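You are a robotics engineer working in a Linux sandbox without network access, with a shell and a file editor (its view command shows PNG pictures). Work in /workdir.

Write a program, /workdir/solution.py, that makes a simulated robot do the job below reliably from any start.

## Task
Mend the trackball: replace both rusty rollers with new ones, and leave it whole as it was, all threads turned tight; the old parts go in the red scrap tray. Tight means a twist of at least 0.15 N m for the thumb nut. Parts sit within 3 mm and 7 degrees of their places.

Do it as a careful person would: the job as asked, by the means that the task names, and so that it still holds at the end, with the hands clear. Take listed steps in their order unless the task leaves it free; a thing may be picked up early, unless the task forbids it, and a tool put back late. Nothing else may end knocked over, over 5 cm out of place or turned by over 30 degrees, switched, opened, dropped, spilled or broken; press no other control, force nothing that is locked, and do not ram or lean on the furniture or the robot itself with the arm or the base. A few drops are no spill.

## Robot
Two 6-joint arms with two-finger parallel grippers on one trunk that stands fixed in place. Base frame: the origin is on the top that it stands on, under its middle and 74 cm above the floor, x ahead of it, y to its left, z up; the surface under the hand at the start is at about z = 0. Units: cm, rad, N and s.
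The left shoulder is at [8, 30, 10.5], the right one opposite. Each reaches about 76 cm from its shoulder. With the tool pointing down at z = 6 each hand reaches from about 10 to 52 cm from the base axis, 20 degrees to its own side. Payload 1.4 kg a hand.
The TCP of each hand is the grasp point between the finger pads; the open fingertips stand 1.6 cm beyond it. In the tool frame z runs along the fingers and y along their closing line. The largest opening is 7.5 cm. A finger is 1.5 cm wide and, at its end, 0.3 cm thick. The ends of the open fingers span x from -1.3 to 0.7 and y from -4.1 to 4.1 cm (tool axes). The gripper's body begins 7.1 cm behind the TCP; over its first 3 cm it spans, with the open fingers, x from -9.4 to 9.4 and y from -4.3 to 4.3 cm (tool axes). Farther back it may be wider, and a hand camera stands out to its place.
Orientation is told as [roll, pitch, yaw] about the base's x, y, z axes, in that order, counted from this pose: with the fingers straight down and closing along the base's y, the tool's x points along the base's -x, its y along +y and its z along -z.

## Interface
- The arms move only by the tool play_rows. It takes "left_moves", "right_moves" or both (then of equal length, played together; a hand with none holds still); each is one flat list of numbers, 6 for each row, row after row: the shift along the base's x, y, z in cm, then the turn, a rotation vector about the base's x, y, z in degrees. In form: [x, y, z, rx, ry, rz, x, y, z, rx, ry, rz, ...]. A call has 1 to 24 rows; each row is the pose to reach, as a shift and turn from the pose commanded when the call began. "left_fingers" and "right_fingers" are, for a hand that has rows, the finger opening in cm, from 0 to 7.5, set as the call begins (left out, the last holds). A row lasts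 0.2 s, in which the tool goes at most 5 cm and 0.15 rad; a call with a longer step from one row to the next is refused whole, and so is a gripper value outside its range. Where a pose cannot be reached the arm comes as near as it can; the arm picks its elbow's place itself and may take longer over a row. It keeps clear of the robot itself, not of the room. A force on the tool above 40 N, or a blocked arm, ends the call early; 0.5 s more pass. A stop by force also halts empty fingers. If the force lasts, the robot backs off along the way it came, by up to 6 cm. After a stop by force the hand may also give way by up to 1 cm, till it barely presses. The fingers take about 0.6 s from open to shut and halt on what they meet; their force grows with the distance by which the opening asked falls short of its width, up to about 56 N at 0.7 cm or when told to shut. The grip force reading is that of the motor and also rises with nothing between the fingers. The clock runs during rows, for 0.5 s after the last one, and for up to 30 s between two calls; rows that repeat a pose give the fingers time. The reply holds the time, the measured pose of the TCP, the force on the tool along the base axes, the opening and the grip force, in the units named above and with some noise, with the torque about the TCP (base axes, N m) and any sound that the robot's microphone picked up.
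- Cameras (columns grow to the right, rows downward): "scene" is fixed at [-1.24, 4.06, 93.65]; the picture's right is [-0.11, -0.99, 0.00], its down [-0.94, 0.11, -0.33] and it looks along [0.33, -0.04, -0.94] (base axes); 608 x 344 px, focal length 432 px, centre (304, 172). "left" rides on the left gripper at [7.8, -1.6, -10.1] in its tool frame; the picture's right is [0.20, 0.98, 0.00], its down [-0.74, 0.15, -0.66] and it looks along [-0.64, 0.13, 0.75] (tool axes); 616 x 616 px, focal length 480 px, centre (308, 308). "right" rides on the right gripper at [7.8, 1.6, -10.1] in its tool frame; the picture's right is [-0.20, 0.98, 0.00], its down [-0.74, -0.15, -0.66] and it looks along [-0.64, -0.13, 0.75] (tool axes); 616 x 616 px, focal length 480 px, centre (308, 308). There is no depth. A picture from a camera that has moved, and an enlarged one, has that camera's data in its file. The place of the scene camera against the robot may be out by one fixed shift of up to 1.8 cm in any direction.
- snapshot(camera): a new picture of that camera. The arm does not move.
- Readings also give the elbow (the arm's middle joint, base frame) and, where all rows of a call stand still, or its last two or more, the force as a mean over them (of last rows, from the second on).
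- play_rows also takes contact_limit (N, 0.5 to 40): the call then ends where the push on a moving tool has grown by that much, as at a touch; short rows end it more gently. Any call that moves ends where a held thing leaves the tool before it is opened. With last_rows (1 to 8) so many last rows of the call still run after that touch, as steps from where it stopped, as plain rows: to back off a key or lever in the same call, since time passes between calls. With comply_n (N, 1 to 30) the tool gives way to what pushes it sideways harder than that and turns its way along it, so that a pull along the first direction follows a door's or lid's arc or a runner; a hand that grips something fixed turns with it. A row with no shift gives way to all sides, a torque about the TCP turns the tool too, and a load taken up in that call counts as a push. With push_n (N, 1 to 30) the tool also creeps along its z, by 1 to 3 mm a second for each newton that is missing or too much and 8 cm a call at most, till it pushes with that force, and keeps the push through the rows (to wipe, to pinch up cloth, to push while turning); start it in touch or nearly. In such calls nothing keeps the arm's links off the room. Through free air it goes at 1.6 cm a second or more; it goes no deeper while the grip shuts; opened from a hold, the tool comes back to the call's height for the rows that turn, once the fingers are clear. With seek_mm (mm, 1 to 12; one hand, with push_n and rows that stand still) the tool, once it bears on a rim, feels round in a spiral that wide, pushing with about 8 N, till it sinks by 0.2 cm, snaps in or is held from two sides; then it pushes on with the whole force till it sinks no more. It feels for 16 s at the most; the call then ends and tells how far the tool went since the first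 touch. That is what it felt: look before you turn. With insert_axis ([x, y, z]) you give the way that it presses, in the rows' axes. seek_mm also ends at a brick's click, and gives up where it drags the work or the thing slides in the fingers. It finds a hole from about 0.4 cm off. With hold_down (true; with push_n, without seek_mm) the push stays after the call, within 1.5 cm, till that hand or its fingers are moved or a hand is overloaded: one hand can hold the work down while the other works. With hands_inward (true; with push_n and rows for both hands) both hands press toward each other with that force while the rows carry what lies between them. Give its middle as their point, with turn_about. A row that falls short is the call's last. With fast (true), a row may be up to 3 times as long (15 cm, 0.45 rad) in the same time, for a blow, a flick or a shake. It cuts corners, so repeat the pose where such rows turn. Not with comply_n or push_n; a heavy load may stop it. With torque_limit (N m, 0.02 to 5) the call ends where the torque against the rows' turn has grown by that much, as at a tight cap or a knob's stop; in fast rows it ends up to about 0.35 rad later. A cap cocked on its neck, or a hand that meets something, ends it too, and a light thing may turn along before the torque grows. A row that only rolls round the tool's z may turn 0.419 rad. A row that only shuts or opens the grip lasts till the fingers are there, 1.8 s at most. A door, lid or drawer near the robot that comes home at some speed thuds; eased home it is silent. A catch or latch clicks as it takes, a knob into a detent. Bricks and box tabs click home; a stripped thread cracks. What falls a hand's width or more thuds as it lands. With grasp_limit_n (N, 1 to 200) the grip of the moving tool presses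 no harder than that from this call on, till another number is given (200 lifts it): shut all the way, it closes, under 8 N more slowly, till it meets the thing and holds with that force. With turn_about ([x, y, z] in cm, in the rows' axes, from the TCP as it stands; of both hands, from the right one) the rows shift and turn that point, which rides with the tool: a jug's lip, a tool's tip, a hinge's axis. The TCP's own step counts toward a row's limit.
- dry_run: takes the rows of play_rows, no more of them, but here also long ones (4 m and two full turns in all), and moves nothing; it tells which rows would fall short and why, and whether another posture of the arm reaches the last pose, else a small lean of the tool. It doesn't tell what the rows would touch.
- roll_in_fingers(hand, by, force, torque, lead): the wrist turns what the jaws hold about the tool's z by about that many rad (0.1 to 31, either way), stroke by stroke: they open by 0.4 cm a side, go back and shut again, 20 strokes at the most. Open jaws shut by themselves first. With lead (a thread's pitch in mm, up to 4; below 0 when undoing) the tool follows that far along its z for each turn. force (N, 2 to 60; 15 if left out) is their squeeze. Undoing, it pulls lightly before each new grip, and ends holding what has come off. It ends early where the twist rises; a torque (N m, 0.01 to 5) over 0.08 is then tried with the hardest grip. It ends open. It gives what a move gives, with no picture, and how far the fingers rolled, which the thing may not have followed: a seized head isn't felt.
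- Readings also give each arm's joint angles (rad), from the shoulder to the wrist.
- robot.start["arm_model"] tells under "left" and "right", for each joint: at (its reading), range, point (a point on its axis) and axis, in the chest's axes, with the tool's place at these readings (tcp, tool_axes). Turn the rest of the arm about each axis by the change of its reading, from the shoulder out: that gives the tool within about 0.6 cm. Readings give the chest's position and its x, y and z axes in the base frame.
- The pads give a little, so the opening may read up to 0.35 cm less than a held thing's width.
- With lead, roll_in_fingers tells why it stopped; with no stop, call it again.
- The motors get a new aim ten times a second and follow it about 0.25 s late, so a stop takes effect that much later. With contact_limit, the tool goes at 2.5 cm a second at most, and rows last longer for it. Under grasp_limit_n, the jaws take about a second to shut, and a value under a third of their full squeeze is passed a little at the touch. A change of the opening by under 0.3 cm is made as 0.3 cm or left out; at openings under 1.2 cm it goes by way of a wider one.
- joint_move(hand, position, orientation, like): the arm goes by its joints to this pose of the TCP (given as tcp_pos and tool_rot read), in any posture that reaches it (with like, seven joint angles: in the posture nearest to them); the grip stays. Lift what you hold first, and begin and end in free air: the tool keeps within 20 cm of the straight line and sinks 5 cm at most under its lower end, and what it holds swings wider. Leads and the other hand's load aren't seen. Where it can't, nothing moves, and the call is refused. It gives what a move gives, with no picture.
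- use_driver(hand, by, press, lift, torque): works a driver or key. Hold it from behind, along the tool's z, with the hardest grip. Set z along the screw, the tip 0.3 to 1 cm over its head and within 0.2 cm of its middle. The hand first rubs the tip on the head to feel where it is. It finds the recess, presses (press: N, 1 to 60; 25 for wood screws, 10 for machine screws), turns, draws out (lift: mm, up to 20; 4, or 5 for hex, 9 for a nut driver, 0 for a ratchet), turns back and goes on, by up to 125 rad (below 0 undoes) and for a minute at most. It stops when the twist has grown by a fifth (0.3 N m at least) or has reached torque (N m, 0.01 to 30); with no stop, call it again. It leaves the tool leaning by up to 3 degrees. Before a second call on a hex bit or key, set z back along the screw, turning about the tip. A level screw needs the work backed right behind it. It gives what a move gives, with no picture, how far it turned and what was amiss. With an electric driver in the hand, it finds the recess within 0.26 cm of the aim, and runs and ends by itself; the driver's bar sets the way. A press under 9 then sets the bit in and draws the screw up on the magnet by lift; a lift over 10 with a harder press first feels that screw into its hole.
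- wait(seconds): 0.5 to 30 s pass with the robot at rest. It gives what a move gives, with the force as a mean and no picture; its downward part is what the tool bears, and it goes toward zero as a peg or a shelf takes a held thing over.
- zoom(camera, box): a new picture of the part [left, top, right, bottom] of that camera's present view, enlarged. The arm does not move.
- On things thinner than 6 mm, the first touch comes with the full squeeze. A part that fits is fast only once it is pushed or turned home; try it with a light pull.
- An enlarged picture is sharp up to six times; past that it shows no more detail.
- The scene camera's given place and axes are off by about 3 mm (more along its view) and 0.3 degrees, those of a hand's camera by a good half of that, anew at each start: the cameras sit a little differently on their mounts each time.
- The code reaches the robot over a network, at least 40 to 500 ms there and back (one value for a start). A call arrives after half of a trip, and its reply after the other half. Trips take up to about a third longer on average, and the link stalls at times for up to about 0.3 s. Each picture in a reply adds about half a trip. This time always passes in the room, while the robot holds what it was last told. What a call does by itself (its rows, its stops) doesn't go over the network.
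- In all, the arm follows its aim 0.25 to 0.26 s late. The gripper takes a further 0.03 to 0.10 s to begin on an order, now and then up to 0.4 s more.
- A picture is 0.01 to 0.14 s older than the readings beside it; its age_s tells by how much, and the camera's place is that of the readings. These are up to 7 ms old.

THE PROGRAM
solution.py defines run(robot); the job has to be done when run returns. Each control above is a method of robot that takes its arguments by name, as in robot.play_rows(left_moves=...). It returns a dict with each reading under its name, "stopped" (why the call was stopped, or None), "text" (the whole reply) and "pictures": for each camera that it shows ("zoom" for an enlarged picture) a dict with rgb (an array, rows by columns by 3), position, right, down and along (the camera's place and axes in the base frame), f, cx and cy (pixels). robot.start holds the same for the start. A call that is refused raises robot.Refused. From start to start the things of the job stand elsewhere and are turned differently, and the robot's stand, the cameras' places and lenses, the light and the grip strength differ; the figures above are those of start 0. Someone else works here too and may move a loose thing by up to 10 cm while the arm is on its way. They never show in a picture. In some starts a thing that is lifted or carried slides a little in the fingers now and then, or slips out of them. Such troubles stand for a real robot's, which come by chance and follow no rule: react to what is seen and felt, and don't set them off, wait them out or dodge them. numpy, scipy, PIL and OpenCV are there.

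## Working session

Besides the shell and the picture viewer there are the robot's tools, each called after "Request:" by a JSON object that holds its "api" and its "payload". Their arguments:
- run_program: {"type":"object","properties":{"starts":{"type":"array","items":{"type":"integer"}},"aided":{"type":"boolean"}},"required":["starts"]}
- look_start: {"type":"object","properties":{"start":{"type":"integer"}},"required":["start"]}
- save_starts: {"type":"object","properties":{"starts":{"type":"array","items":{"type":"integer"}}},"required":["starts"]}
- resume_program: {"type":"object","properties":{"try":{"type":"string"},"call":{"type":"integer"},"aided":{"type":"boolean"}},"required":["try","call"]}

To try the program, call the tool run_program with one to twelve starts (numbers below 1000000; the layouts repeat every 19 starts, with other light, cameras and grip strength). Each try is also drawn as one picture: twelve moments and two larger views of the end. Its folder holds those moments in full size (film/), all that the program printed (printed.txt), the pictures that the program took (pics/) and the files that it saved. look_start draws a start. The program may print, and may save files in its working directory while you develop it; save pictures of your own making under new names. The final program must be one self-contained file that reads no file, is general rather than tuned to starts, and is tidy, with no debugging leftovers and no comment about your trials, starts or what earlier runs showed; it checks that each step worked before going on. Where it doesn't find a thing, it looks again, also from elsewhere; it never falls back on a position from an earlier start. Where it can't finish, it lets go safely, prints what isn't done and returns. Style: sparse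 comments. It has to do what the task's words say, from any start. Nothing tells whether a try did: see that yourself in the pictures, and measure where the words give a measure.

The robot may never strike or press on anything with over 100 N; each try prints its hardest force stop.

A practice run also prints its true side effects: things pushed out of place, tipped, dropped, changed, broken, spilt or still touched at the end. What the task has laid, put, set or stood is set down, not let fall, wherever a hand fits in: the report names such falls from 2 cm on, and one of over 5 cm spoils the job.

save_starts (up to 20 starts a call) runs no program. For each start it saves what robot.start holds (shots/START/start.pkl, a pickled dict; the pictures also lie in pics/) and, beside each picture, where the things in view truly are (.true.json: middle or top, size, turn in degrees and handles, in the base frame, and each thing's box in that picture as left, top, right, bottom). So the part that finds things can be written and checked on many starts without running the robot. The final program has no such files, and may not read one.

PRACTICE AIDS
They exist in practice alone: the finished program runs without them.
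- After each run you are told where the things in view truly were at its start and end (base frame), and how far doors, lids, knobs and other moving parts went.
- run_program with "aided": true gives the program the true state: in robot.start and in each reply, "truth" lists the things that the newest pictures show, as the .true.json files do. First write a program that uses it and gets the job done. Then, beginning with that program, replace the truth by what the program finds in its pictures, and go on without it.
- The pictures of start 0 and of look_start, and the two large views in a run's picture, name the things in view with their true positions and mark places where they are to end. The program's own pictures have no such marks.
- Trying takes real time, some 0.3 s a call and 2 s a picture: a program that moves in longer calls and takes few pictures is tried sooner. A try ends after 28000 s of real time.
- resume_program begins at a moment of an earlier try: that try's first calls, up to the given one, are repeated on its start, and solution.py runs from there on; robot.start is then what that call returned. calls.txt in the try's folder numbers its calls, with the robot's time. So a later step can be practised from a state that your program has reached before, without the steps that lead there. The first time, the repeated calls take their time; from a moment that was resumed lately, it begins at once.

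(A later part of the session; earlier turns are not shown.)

```bash
cd /workdir; ls; wc -l src/*.py; cat build.sh; cat src/a_geom.py
```

```text
__pycache__
build.sh
dv.py
exp.py
harness.py
job.py
mont.py
obs_tiles.pkl
old
pics
runs
shots
solution.py
src
start0
sv.py
t1.py
t2.py
v
  214 src/a_geom.py
  142 src/b_models.py
  257 src/c_view.py
  258 src/d_arm.py
  871 total
#!/bin/bash
cd /workdir; cat src/*.py > job.py
import cv2
import numpy as np
from scipy.optimize import least_squares
from scipy.spatial.transform import Rotation

inv, norm, rad = np.linalg.inv, np.linalg.norm, np.radians
X, Y, Z = np.eye(3)
DOWN = np.diag([-1.0, 1.0, -1.0])
HERE = np.eye(4)
HANDS = ("left", "right")


class Mishap(Exception):
    """A step went wrong; it may be tried again."""


# ---------------------------------------------------------------- geometry

def turn(w):
    return cv2.Rodrigues(np.asarray(w, float))[0]


def rotvec(R):
    return Rotation.from_matrix(R[:3, :3]).as_rotvec()


def frame(p=(0, 0, 0), R=np.eye(3)):
    M = np.eye(4)
    M[:3, :3], M[:3, 3] = R, p
    return M


def flat(x, y, z=0.0, yaw=0.0):
    return frame((x, y, z), turn(Z * yaw))


def spun(axis, degrees):
    return frame(R=turn(axis * rad(degrees)))


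def apply(M, P):
    return np.asarray(P, float) @ M[:3, :3].T + M[:3, 3]


def nudge(M, d):
    """M shifted by d[:3] and turned by d[3:] about its own origin, in the outer axes."""
    return frame(M[:3, 3] + d[:3], turn(d[3:]) @ M[:3, :3])


def raised(M, height):
    return frame(M[:3, 3] + Z * height, M[:3, :3])


def gap(A, B):
    return np.r_[A[:3, 3] - B[:3, 3], rotvec(A[:3, :3] @ B[:3, :3].T)]


def unit(v):
    return v / (norm(v, axis=-1, keepdims=True) + 1e-12)


def heading(v):
    return np.arctan2(v[1], v[0])


def wrap(a, period=2 * np.pi):
    return (a + period / 2) % period - period / 2


# ---------------------------------------------------------------- shapes

def segment(a, b, step):
    a, b = np.asarray(a, float), np.asarray(b, float)
    n = max(2, int(norm(b - a) / step))
    return np.c_[a + np.outer((np.arange(n) + 0.5) / n, b - a), np.tile(unit(b - a), (n, 1))]


def circle(centre, radius, axis, step):
    u = unit(np.cross(axis, np.eye(3)[np.argmin(np.abs(axis))]))
    v = np.cross(axis, u)
    a = np.linspace(0, 2 * np.pi, max(16, int(2 * np.pi * radius / step)), endpoint=False)[:, None]
    return np.c_[centre + radius * (np.cos(a) * u + np.sin(a) * v), np.cos(a) * v - np.sin(a) * u]


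def rectangle(x, y, z, step, corner=0.0):
    return np.vstack([segment((corner - x, s * y, z), (x - corner, s * y, z), step) for s in (-1, 1)]
                     + [segment((s * x, corner - y, z), (s * x, y - corner, z), step) for s in (-1, 1)])


class Solid:
    """A box, cylinder or sphere along the axes: `curved` lists the axes across which it is round."""

    def __init__(self, centre, half, curved=(), step=None):
        self.centre, self.half = np.array(centre, float), np.array(half, float)
        self.curved, self.step = list(curved), step
        self.straight = [k for k in range(3) if k not in curved]

    def edges(self, eye):
        c, h, step = self.centre, self.half, self.step
        if not self.curved:
            out = []
            for k in range(3):
                along, u, v = np.roll(np.diag(h), -k, 0)
                out += [segment(c + i * u + j * v - along, c + i * u + j * v + along, step)
                        for i in (-1, 1) for j in (-1, 1)]
            return out
        r = h[self.curved[0]]
        to_eye = eye - c
        to_eye[self.straight] = 0
        s = min(r / norm(to_eye), 1.0)
        middle, reach = c + unit(to_eye) * r * s, r * np.sqrt(1 - s * s)
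        if not self.straight:
            return [circle(middle, reach, unit(to_eye), step)]
        axis = np.eye(3)[self.straight[0]]
        end, side = axis * h, np.cross(axis, unit(to_eye)) * reach
        return ([circle(c + i * end, r, axis, step) for i in (-1, 1)]
                + [segment(middle + i * side - end, middle + i * side + end, step) for i in (-1, 1)])

    def hides(self, eye, P):
        half = self.half - 0.012
        o, d = (eye - self.centre) / half, (P - eye) / half
        first, last = np.zeros(len(P)), np.ones(len(P))
        for k in self.straight:
            t = (np.array([[-1], [1]]) - o[k]) / np.where(d[:, k] == 0, 1e-12, d[:, k])
            first, last = np.maximum(first, t.min(0)), np.minimum(last, t.max(0))
        if self.curved:
            o, d = o[self.curved], d[:, self.curved]
            a, b = (d * d).sum(1) + 1e-12, d @ o
            root = np.sqrt(np.maximum(b * b - a * (o @ o - 1), 0))
            first, last = np.maximum(first, (-b - root) / a), np.minimum(last, (-b + root) / a)
        return first < last

    def distance(self, P):
        d = np.abs(P - self.centre)
        out = (d - self.half)[:, self.straight]
        if self.curved:
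            out = np.c_[out, norm(d[:, self.curved], axis=1) - self.half[self.curved[0]]]
        return norm(np.maximum(out, 0), axis=1) + np.minimum(out.max(1), 0)

    def skin(self):
        U = np.stack(np.meshgrid(*[np.linspace(-1, 1, 3 + int(1.4 * h)) for h in self.half]), -1).reshape(-1, 3)
        U = U[np.abs(U).max(1) == 1]
        U[:, self.curved] = unit(U[:, self.curved])
        return self.centre + U * self.half


def box(x, y, z, step=None):
    span = np.array([x, y, z], float)
    return Solid(span.mean(1), np.abs(span[:, 1] - span[:, 0]) / 2, (), step)


def peg(x, y, z, radius, step=None):
    return Solid((x, y, np.mean(z)), (radius, radius, (z[1] - z[0]) / 2), (0, 1), step)


def rod(x, radius, step=None):
    return Solid((np.mean(x), 0, 0), ((x[1] - x[0]) / 2, radius, radius), (1, 2), step)


def walls(x, y, z, thick):
    return ([box((-x, x), (s * y, s * (y - thick)), z) for s in (-1, 1)]
            + [box((s * x, s * (x - thick)), (-y, y), z) for s in (-1, 1)])


class Shape:
    """Solids (those with a step show their edges) and further edges, as points with tangents."""

    def __init__(self, solids, lines=()):
        self.solids, self.lines = list(solids), list(lines)
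        self.skin = np.vstack([np.zeros((0, 3))] + [s.skin() for s in self.solids])
        P = np.vstack([self.skin] + [E[:, :3] for E in self.lines])
        self.bounds = box(*zip(P.min(0) - 0.1, P.max(0) + 0.1))

    def hides(self, eye, P):
        hidden = self.bounds.hides(eye, P)
        if hidden.any():
            Q = P[hidden]
            hidden[hidden] = np.any([np.zeros(len(Q), bool)] + [s.hides(eye, Q) for s in self.solids], axis=0)
        return hidden

    def edges(self, eye):
        E = np.vstack(self.lines + [e for s in self.solids if s.step for e in s.edges(eye)])
        return E[~self.hides(eye, E[:, :3])]

    def distance(self, P):
        d = self.bounds.distance(P)
        near = d < 3
        if near.any():
            d[near] = np.min([s.distance(P[near]) for s in self.solids], axis=0)
        return d


class Group:
    """Shapes, each with its pose."""

    def __init__(self, items):
        self.items = [(shape, M, inv(M)) for shape, M in items]

    def hides(self, eye, P):
        hidden = np.zeros(len(P), bool)
        for shape, _, back in self.items:
            hidden |= shape.hides(apply(back, eye), apply(back, P))
        return hidden

    def edges(self, eye):
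        out = []
        for shape, M, back in self.items:
            E = shape.edges(apply(back, eye))
            out.append(np.c_[apply(M, E[:, :3]), E[:, 3:] @ M[:3, :3].T])
        E = np.vstack(out)
        return E[~self.hides(eye, E[:, :3])]

    def distance(self, P):
        return np.min([shape.distance(apply(back, P)) for shape, _, back in self.items], axis=0)
```

```bash
cd /workdir; cat src/b_models.py
```

```text
# ---------------------------------------------------------------- the hand

TIP = 1.48


def pointing(yaw, lean=0.0, towards=None):
    """Fingers down with the camera facing along yaw, then their tips leant towards a heading."""
    towards = yaw if towards is None else towards
    return turn(lean * np.array([np.sin(towards), -np.cos(towards), 0])) @ turn(Z * yaw) @ DOWN


def facing(M):
    return heading(M[:3, 1]) - np.pi / 2


def finger_points(width, side):
    """Corners of one finger: along its outer edge on the camera's side, then along its pad's far edge."""
    P = np.array([(0.66, 0.267, 1.38), (0.685, 0.708, -1.21), (0.675, 1.644, -3.42),
                  (-0.89, -0.039, 1.18), (-4.36, 0.134, -2.92), (0.5, -0.039, TIP), (-0.65, -0.039, TIP),
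                  (0.664, 0.02, TIP), (0.664, 0.15, TIP)])
    return (P + (0, width / 2, 0)) * (1, side, 1)


def fingers(width):
    return Shape([], [segment(P[a], P[b], step) for P in (finger_points(width, s) for s in (-1, 1))
                      for a, b, step in ((0, 1, 0.2), (1, 2, 0.2), (3, 4, 0.2), (5, 6, 0.18), (7, 8, 0.04))])


def hand_points(*widths):
    P = [(x, y, z) for x in (-9.4, -4.7, 0, 4.7, 9.4) for y in (-4.5, 0, 4.5) for z in (-7.1, -12)]
    for z in (TIP, 1.1, 0.6, 0, -0.7, -1.5, -2.4, -3.4, -5):
        far, thick = max(-0.65 - 0.84 * (TIP - z), -5.5), np.interp(z, (-5, -3.4, -1.2, TIP), (2.3, 1.65, 0.7, 0.27))
        for x in np.linspace(far, 0.68, 5):
            P += [(x, s * (w / 2 + np.interp(x, (far, 0), (0.25, thick))), z) for s in (-1, 1) for w in widths]
    return np.array(P)


# ---------------------------------------------------------------- the parts, in the trackball's frame

BOARD_Z, FLOOR_Z, LID_Z, HALF = 1.4, 2.0, 6.3, 6.4
BOARD_HALF = np.array([15.0, 37.0])
STUDS = [flat(-5, 5, LID_Z), flat(5, -5, LID_Z)]
SEATS = [flat(3.35, 0, 3.6, np.pi / 2), flat(0, 3.35, 3.6)]
BALL_SEAT, BALL_REST = flat(0, 0, 4.92), flat(9, 14, 4.66)
THREAD, LEAD = 0.6, 0.1 / (2 * np.pi)


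def bearings(foot):
    solids = []
    for s, stop in ((1, -0.12), (-1, -0.5)):
        x = (1.2 * s, 1.7 * s)
        solids += [box(x, (-1.08, 1.08), (-foot, -0.82), 0.3), box((1.77 * s, 2.06 * s), (-0.6, 0.6), (-foot, stop), 0.3)]
        solids += [box(x, (0.85 * t, 1.08 * t), (-0.82, -0.17), 0.3) for t in (-1, 1)]
    return Shape(solids)


BOARD = Shape([box((-15, 15), (-37, 37), (0, BOARD_Z), 0.8)])
BLOCKS = Shape([box(*((6.43 * s, 7.55 * s), (-1.79, 1.79))[::k], (BOARD_Z, 2.37), 0.4) for s in (-1, 1) for k in (-1, 1)])
RING = Shape([peg(9, 14, (BOARD_Z, 2.22), 1.89, 0.3)], [circle((9, 14, 2.22), 1.49, Z, 0.3)])
BASE = Shape(walls(HALF, HALF, (BOARD_Z, 4), 0.4)
             + [peg(*M[:2, 3], z, r, 0.2) for M in STUDS for z, r in (((FLOOR_Z, 5.97), 0.67), ((5.97, 6.83), 0.29))],
             [rectangle(h, h, z, 0.35) for h, z in ((HALF, 4), (6, 4), (6, FLOOR_Z), (HALF, BOARD_Z))])
CRADLES = [(bearings(1.8), flat(x, y, 3.2, np.pi / 2)) for x, y in ((-2.5, -19), (-10, -19), (-1.5, 32.5), (-9, 32.5))]
OUTSIDE = [(shape, HERE) for shape in (BOARD, BLOCKS, RING, BASE)] + CRADLES
INSIDE = [(bearings(1.6), M) for M in SEATS]
IDLER = (Shape([rod((-0.75, 0.75), 0.7)]), flat(-2.37, -2.37, 3.6, -np.pi / 4))
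LEAFLET = (Shape([box((0, 1), (-25, 25), (0, 33))]), frame((15, 0, 0), turn(Y * 0.61)))
TRUNK = Shape([peg(0, 0, (0, 70), 4.5)] + [box((-4, 11), (20 * s, 40 * s), (0, 2)) for s in (-1, 1)]
              + [peg(6, 30 * s, (0, 14), 6) for s in (-1, 1)])


def ground(P):
    return np.where(np.all(np.abs(np.asarray(P)[..., :2]) < BOARD_HALF, -1), BOARD_Z, 0.0)


class Part:
    """A kind of thing: how it looks, how it lies, and how it may be held.

    paints: points of each colour; the first colour, at `key`, is what a search starts from.
    holds: (cost, the tool's pose on it); spins: turns that leave it the same; loose: axes it is seen to turn about.
    """

    def __init__(self, name, shape, paints, key, rest, yaws, loose, grain,
                 holds=(), spins=(HERE,), width=0.0, opening=0.0, force=30, rise=2.5):
        self.name, self.shape, self.key, self.rest, self.grain = name, shape, np.array(key, float), rest, grain
        self.paints = {colour: np.array(P, float)[:, :3] for colour, P in paints.items()}
        self.yaws, self.loose, self.spins = rad(np.array(yaws, float)), np.array(loose, float), spins
        self.holds = [(cost, inv(M)) for cost, M in holds]
        self.width, self.opening, self.force, self.rise = width, opening, force, rise

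    def lying(self, x, y, yaw=0.0, z=None):
        return flat(x, y, ground((x, y)) if z is None else z, yaw) @ self.rest

    def slack(self, pose, shift, turns, axes=np.eye(3)):
        """Likely errors along and about the given axes, less the turns that can't be seen."""
        seen = pose[:3, :3] @ np.diag(self.loose) @ pose[:3, :3].T
        out = np.zeros((6, 6))
        out[:3, :3], out[3:, 3:] = axes * shift, seen @ (axes * turns)
        return out


def grip_at(point, pitch, yaw=0, pad=(0, 0, 0)):
    return frame(point, pointing(rad(yaw), rad(pitch))) @ frame(-np.array(pad))


def roller(name, colour):
    shape = Shape([rod((-1.2, 1.2), 0.7, 0.15), rod((1.2, 1.7), 0.8, 0.15), rod((-1.7, -1.2), 0.8, 0.15),
                   rod((-2.9, -1.7), 0.3, 0.15), rod((-3.1, -2.9), 1.3, 0.15)])
    paints = {"black": np.vstack([circle(X * x, 0.62, X, 1) for x in (-3.1, -2.9)]),
              colour: np.vstack([circle(X * x, 0.7, X, 1) for x in (-0.9, -0.5, 0.5, 0.9)])}
    holds = [(abs(pitch - 10) / 15 + yaw / 180, grip_at((0, 0, 0), pitch, yaw, (-0.25, 0, TIP - 0.6)))
             for yaw in (0, 180) for pitch in (10, 5, 15, 0, 20, 26, -8)]
    return Part(name, shape, paints, (-3, 0, 0), frame((0, 0, 0.98), turn(Y * 0.107)), range(0, 360, 15), (0, 1, 1), 0.4,
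                holds, [spun(X, a) for a in range(-32, 33, 4)], width=1.32, opening=3.0)


NEW, RUSTY = roller("new roller", "grey"), roller("rusty roller", "orange")
NUT = Part("thumb nut", Shape([peg(0, 0, (0, 1.18), 1.235, 0.15)], [circle((0, 0, 1.18), 0.3, Z, 0.15)]),
           {"black": circle((0, 0, 1.18), 0.8, Z, 1)}, (0, 0, 1.1), HERE, [0], (1, 1, 0), 0.3,
           [(pitch / 15, grip_at((0, 0, 1.75), pitch)) for pitch in range(0, 22, 3)],
           [spun(Z, a) for a in range(0, 360, 15)], width=2.27, opening=3.8)
BALL = Part("ball", Shape([Solid((0, 0, 0), [2.86] * 3, (0, 1, 2), 0.25)]),
            {"orange": np.vstack([circle(Z * z, r, Z, 1) for z, r in ((2.7, 0.95), (2.05, 2.0))])},
            (0, 0, 0), flat(0, 0, 2.86), [0], (0, 0, 0), 0.6,
            [(pitch / 15, grip_at((0, 0, 0), pitch, 0, (-0.1, 0, TIP - 0.52))) for pitch in range(0, 25, 4)],
            [spun(Z, a) for a in range(0, 360, 15)], width=5.62, opening=7.0)
COVER = Part("cover", Shape([box((-HALF, HALF), (-HALF, HALF), (4, LID_Z), 0.35)]
                            + [box((-0.8 * s, 3.15 * s), (4.25 * s, 5.15 * s), (LID_Z, 7.3), 0.25) for s in (-1, 1)],
                            [circle((0, 0, LID_Z), 2.75, Z, 0.3)] + [circle(M[:3, 3], 0.37, Z, 0.15) for M in STUDS]),
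             {"pale": circle((0, 0, LID_Z), 3.7, Z, 1)}, (0, 3.6, LID_Z), flat(0, 0, -4), range(0, 180, 10), (1, 1, 1), 0.8,
             [(abs(pitch - 6) / 15, grip_at((x * s, 4.7 * s, 7.98), pitch, yaw + 90 - 90 * s))
              for s in (1, -1) for x, yaw in ((0.2, 0), (1.0, 180)) for pitch in range(0, 25, 3)],
             width=0.9, opening=2.4, force=200, rise=5.0)
TRAY = Part("scrap tray", Shape(walls(7.3, 4.85, (0, 2.48), 0.15),
                                [rectangle(x, y, z, 0.3, 0.9) for x, y, z in ((7.5, 5, 2.48), (7.23, 4.74, 2.48), (7.3, 4.85, 0))]),
            {"red": rectangle(6, 3.7, 2.5, 1.5)}, (0, 0, 1.5), HERE, range(0, 180, 10), (1, 1, 1), 0.8)
WHOLE = Part("trackball", Group(OUTSIDE + [(COVER.shape, HERE), (BALL.shape, BALL_SEAT)] + [(NUT.shape, M) for M in STUDS]),
             {"orange": apply(BALL_SEAT, BALL.paints["orange"]), "grey": COVER.paints["pale"],
              "black": np.vstack([apply(M, NUT.paints["black"]) for M in STUDS])},
             (0, 0, 7), HERE, range(0, 360, 5), (1, 1, 1), 0.6)
```

```bash
cd /workdir; cat src/c_view.py
```

```text
# ---------------------------------------------------------------- fitting shapes to pictures

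def sample(image, uv):
    uv = np.asarray(uv, np.float32)
    return cv2.remap(image, uv[..., 0], uv[..., 1], cv2.INTER_LINEAR, borderMode=cv2.BORDER_REPLICATE)


class View:
    """A picture, its camera's pose, and the part of it that the fingers leave free."""

    def __init__(self, picture):
        self.rgb, self.f = picture["rgb"], picture["f"]
        self.middle = np.array([picture["cx"], picture["cy"]]) - 0.5
        u, _, v = np.linalg.svd(np.c_[picture["right"], picture["down"], picture["along"]])
        self.pose = frame(picture["position"], u @ v)
        self.size = np.array(self.rgb.shape[1::-1])
        self.free = np.ones(self.rgb.shape[:2], np.uint8)
        self.screens, self.maps, self.masks = Group([]), {}, {}
        self.tone = cv2.GaussianBlur(np.sqrt(self.rgb.astype(np.float32) + 6), (0, 0), 0.9)

    def pixels(self, Q):
        return Q[..., :2] / np.maximum(Q[..., 2:], 0.5) * self.f + self.middle

    def project(self, P):
        return self.pixels(apply(inv(self.pose), P))

    def on_plane(self, uv, z):
        uv = np.asarray(uv, float)
        ray = np.concatenate([(uv - self.middle) / self.f, np.ones_like(uv[..., :1])], -1) @ self.pose[:3, :3].T
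        return self.pose[:3, 3] + ray * ((z - self.pose[2, 3]) / np.minimum(ray[..., 2:], -1e-3))

    def shows(self, uv, margin=3):
        inside = np.all((uv >= margin) & (uv < self.size - 1 - margin), -1)
        i = np.clip(np.rint(uv), 0, self.size - 1).astype(int)
        return inside & (self.free[i[..., 1], i[..., 0]] > 0)

    def sees(self, P):
        seen = self.shows(self.project(P))
        seen[seen] = ~self.screens.hides(self.pose[:3, 3], P[seen])
        return seen

    def edges(self, shape, M):
        """The shape's edge points that can be seen when it stands at M, in its own frame."""
        E = shape.edges(apply(inv(M), self.pose[:3, 3]))
        return E[self.sees(apply(M, E[:, :3]))]

    def mask(self, colour):
        """Where the picture has a colour; tint and brightness are judged against the blue board."""
        if not self.masks:
            r, g, b = np.moveaxis(2 * np.log(self.tone), 2, 0)
            r, b = r - g, b - g
            blue = (r < -0.06) & (r > -0.33) & (b > 0.01) & (b < 0.28) & (g > 4.2) & (self.free > 0)
            uv = np.argwhere(blue[::4, ::4])[:, ::-1] * 4
            u, v = uv[ground(self.on_plane(uv, BOARD_Z)) > 0].T
            r0, b0, g0 = (np.median(c[v, u]) for c in (r, b, g)) if len(u) > 300 else (-0.17, 0.11, np.percentile(g, 70))
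            plain = (np.abs(r) < 0.36) & (np.abs(b) < 0.36)
            self.masks = {"black": plain & (cv2.erode(g, np.ones((3, 3))) < g0 - 0.6), "grey": plain & (g > g0 - 1.1),
                          "pale": plain & (r - b > r0 - b0 + 0.17) & (g > g0 - 0.9),
                          "orange": (r > 0.36) & (b < -0.22 * r - 0.15), "red": (r > 0.6) & (b > -0.22 * r - 0.1),
                          "bare": (np.hypot(r - r0, b - b0) < 0.11) & (g > g0 - 1.0) | (r < -0.4)}
        return self.masks[colour]

    def share(self, colour, P, unseen=0.5):
        """The share of the points (last but one axis) that show in a colour."""
        uv = self.project(P)
        i = np.clip(np.rint(uv), 0, self.size - 1).astype(int)
        return np.where(self.shows(uv), self.mask(colour)[i[..., 1], i[..., 0]], unseen).mean(-1)

    def normals(self, E, M):
        uv = self.project(apply(M, E[:, :3]))
        t = unit(self.project(apply(M, E[:, :3] + 0.01 * E[:, 3:6])) - uv)
        return uv, t[:, ::-1] * (1, -1)

    def edge_maps(self, spread):
        """Edge strength from 0 to 1 for each of 12 directions, spread over so many pixels."""
        if not self.maps:
            gx, gy = (cv2.Sobel(self.tone, cv2.CV_32F, *k, scale=1 / 8) for k in ((1, 0), (0, 1)))
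            xx, xy, yy = (gx * gx).sum(2), (gx * gy).sum(2), (gy * gy).sum(2)
            self.maps[0] = []
            for a in np.arange(12) * np.pi / 12:
                c, s = np.float32(np.cos(a)), np.float32(np.sin(a))
                across = np.maximum(c * c * xx + 2 * c * s * xy + s * s * yy, 0)
                e = np.maximum(np.sqrt(across) - 2 * np.sqrt(np.maximum(xx + yy - across, 0)) - 0.04, 0)
                self.maps[0].append(e / (e + 0.2) * self.free)
        if spread not in self.maps:
            disc = cv2.getStructuringElement(cv2.MORPH_RECT, (2 * (spread // 2) + 1,) * 2)
            self.maps[spread] = np.array([cv2.blur(cv2.dilate(m, disc), disc.shape) for m in self.maps[0]])
        return self.maps[spread]

    def scores(self, E, poses, spread):
        """How well the edge points E lie on the picture's edges, for each of many poses."""
        C = inv(self.pose) @ poses
        Q = E[:, :3] @ C[:, :3, :3].transpose(0, 2, 1) + C[:, None, :3, 3]
        uv = self.pixels(Q)
        t = self.pixels(Q + 0.01 * E[:, 3:6] @ C[:, :3, :3].transpose(0, 2, 1)) - uv
        way = np.rint(np.arctan2(-t[..., 0], t[..., 1]) * 12 / np.pi).astype(int) % 12
        i = np.clip(np.rint(uv), 0, self.size - 1).astype(int)
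        return np.where(self.shows(uv), self.edge_maps(spread)[way, i[..., 1], i[..., 0]], 0.15).mean(1)

    def offsets(self, uv, n, reach):
        """For each point, how far along n the best edge lies, and its strength from 0 to 1."""
        d = np.arange(-reach - 1, reach + 1.01, 0.5)
        line = uv[:, None] + n[:, None] * d[:, None]
        t = (n[:, ::-1] * (1, -1))[:, None]
        colour = sum(sample(self.tone, line + k * t) for k in (-1.5, 0, 1.5)) / 3
        g = norm(colour[:, 2:] - colour[:, :-2], axis=2)
        mid, d = g[:, 1:-1], d[2:-2]
        peak = (mid >= g[:, :-2]) & (mid > g[:, 2:])
        strength = np.maximum(mid - 0.05, 0) / (mid + 0.15) * peak
        k = np.argmax(strength * np.exp(-0.5 * (d / (0.7 * reach)) ** 2), 1)
        rows = np.arange(len(uv))
        a, b, c = g[rows, k], g[rows, k + 1], g[rows, k + 2]
        return d[k] + 0.25 * np.clip((a - c) / np.minimum(a - 2 * b + c, -1e-6), -1, 1), strength[rows, k]


class Fit:
    """A shape's pose near a guess. The columns of `slack` are its likely errors: shifts and turns."""

    def __init__(self, views, shape, guess, slack):
        self.views, self.shape, self.guess = views, shape, guess
        self.slack = np.diag(slack) if np.ndim(slack) == 1 else slack
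        self.u = np.zeros(self.slack.shape[1])

    @property
    def pose(self):
        return nudge(self.guess, self.slack @ self.u)

    def poses(self, U):
        D = U @ self.slack.T
        out = np.tile(self.guess, (len(U), 1, 1))
        out[:, :3, :3] = Rotation.from_rotvec(D[:, 3:]).as_matrix() @ self.guess[:3, :3]
        out[:, :3, 3] += D[:, :3]
        return out

    def rows(self, view, E):
        """Pixels and normals of the edge points, and how they move along these with each column."""
        uv, n = view.normals(E, self.pose)
        moved = self.poses(self.u + 1e-3 * np.eye(len(self.u)))
        return uv, n, np.array([((view.project(apply(M, E[:, :3])) - uv) * n).sum(1) for M in moved]).T * 1e3

    def search(self, tries=4):
        """Annealed random search, then a fine fit from several of its best ends."""
        rng, count, size = np.random.default_rng(0), 1500, len(self.u)
        edges = [view.edges(self.shape, self.guess) for view in self.views]
        edges = [(v, E[::len(E) // 150 + 1]) for v, E in zip(self.views, edges) if len(E) > 8]
        if not edges:
            return self.refine()
        J = np.vstack([self.rows(v, E)[2] for v, E in edges])
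        H = J.T @ J / len(J)
        U = rng.standard_normal((2 * count, size))
        U[0] = 0
        for spread in [s for s in (24, 16, 12, 8, 6) if s < 1.2 * np.sqrt(np.trace(H))] + [4, 2]:
            step = np.linalg.cholesky(inv(H * size / (0.6 * spread) ** 2 + 4 * np.eye(size)))
            for _ in range(2):
                score = np.mean([v.scores(E, self.poses(U), spread) for v, E in edges], 0) - 0.003 * (U * U).sum(1)
                best = self.distinct(U[np.argsort(-score)[:300]], H, 0.4 * spread, 40)
                U = np.vstack([best, np.repeat(best, count // len(best), 0)])
                U[len(best):] += rng.standard_normal((len(U) - len(best), size)) @ step.T
        ends = []
        for self.u in list(self.distinct(best, H, 3.0, tries)) + [np.zeros(size)]:
            self.refine((4, 3, 2))
            ends.append((self.quality - 0.003 * self.u @ self.u, self.u))
        self.u = max(ends, key=lambda e: e[0])[1]
        return self.refine((2, 2))

    @staticmethod
    def distinct(U, H, apart, count):
        kept = []
        while len(U) and len(kept) < count:
            kept.append(U[0])
            U = U[np.einsum("ij,jk,ik->i", U - U[0], H, U - U[0]) > apart ** 2]
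        return np.array(kept)

    def refine(self, reaches=(8, 6, 4, 3, 2, 2)):
        self.quality, self.count, self.covariance = 0.0, 0, self.slack @ self.slack.T
        for reach in reaches:
            J, d, w = [], [], []
            for view in self.views:
                E = view.edges(self.shape, self.pose)
                if len(E):
                    uv, n, moves = self.rows(view, E)
                    offset, strength = view.offsets(uv, n, reach)
                    J.append(moves), d.append(offset), w.append(strength)
            if sum(map(len, d)) < 10:
                self.quality = 0.0
                break
            J, d, w = np.vstack(J), np.concatenate(d), np.concatenate(w)
            du = np.zeros(len(self.u))
            for width in (reach, 0.6 * reach, 0.4 * reach, 0.4 * reach):
                # neighbouring points err together, so each counts for little
                k = 0.2 * w / (1 + ((d - J @ du) / width) ** 2) ** 2
                A = J.T @ (J * k[:, None]) + np.eye(len(du))
                du = np.linalg.solve(A, J.T @ (k * d) - self.u)
            self.u = self.u + du
            self.quality, self.count = np.mean(w * np.exp(-0.5 * ((d - J @ du) / 1.2) ** 2)), len(d)
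            self.covariance = self.slack @ inv(A) @ self.slack.T
        return self


def painted(view, part, pose):
    """How well the worst of a part's colours agrees with the view."""
    shares = []
    for colour, P in part.paints.items():
        P = apply(pose, P[~part.shape.hides(apply(inv(pose), view.pose[:3, 3]), P)])
        P = P[view.sees(P)]
        if len(P) > 2:
            shares.append(view.share(colour, P))
    return min(shares, default=0.0)


def match(view, part, guess, slack, least=0.4, wide=True):
    """A fit of the part near a guess, if its edges and colours agree with the view."""
    fit = Fit([view], part.shape, guess, slack)
    fit = fit.search() if wide else fit.refine((5, 4, 3, 2, 2))
    whole = len(part.shape.edges(apply(inv(fit.pose), view.pose[:3, 3])))
    if fit.quality > least and fit.count > 0.3 * whole and painted(view, part, fit.pose) > 0.6:
        return fit


def hunches(view, part, height, allowed, most=5):
    """Likely poses of a part anywhere in a view, the best first."""
    eye, uv = view.pose[:3, 3], np.argwhere((view.mask(next(iter(part.paints))) & (view.free > 0))[::2, ::2])[:, ::-1] * 2
    lift = apply(part.rest, part.key)[2]
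    P = view.on_plane(uv, lift + BOARD_Z)
    P = view.on_plane(uv, lift + height(P)[:, None])
    P = P[allowed(P)]
    P = P[np.unique(np.rint(P[:, :2] / part.grain), axis=0, return_index=True)[1]]
    blocks, found = np.unique(P[:, :2] // max(8, norm(eye) / 5), axis=0, return_inverse=True)[1].ravel(), []
    for Q in (P[blocks == k] for k in np.unique(blocks)):
        spread = int(np.clip(0.6 * part.grain * view.f / norm(Q[0] - eye) + 1, 1, 8)) * 2
        for yaw in part.yaws:
            poses = np.tile(flat(0, 0, 0, yaw) @ part.rest, (len(Q), 1, 1))
            poses[:, :3, 3] = Q - poses[0, :3, :3] @ part.key
            own = apply(inv(poses.mean(0)), eye)
            colour = np.ones(len(Q))
            for name, points in part.paints.items():
                points = points[~part.shape.hides(own, points)]
                if len(points):
                    colour *= view.share(name, points @ poses[0, :3, :3].T + poses[:, None, :3, 3])
            if colour.max() > 0.4:
                E, poses, colour = part.shape.edges(own), poses[colour > 0.4], colour[colour > 0.4]
                score = view.scores(E[::len(E) // 90 + 1], poses, spread) * np.sqrt(colour)
                found += [(score[k], poses[k]) for k in np.argsort(-score)[:2] if score[k] > 0.25]
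    kept = []
    for _, M in sorted(found, key=lambda f: -f[0]):
        if len(kept) < most and all(norm(gap(M, N) * (1, 1, 1, 3, 3, 3)) > 4 * part.grain for N in kept):
            kept.append(M)
    return kept


def detect(view, part, height, allowed):
    """Fits of the part anywhere in a view."""
    fits = [match(view, part, M, part.slack(M, (0.5, 0.5, 0.5), np.array([0.3, 0.3, 0.35]) / (1 + 5 * part.grain)))
            for M in hunches(view, part, height, allowed)]
    return [fit for fit in fits if fit]
```

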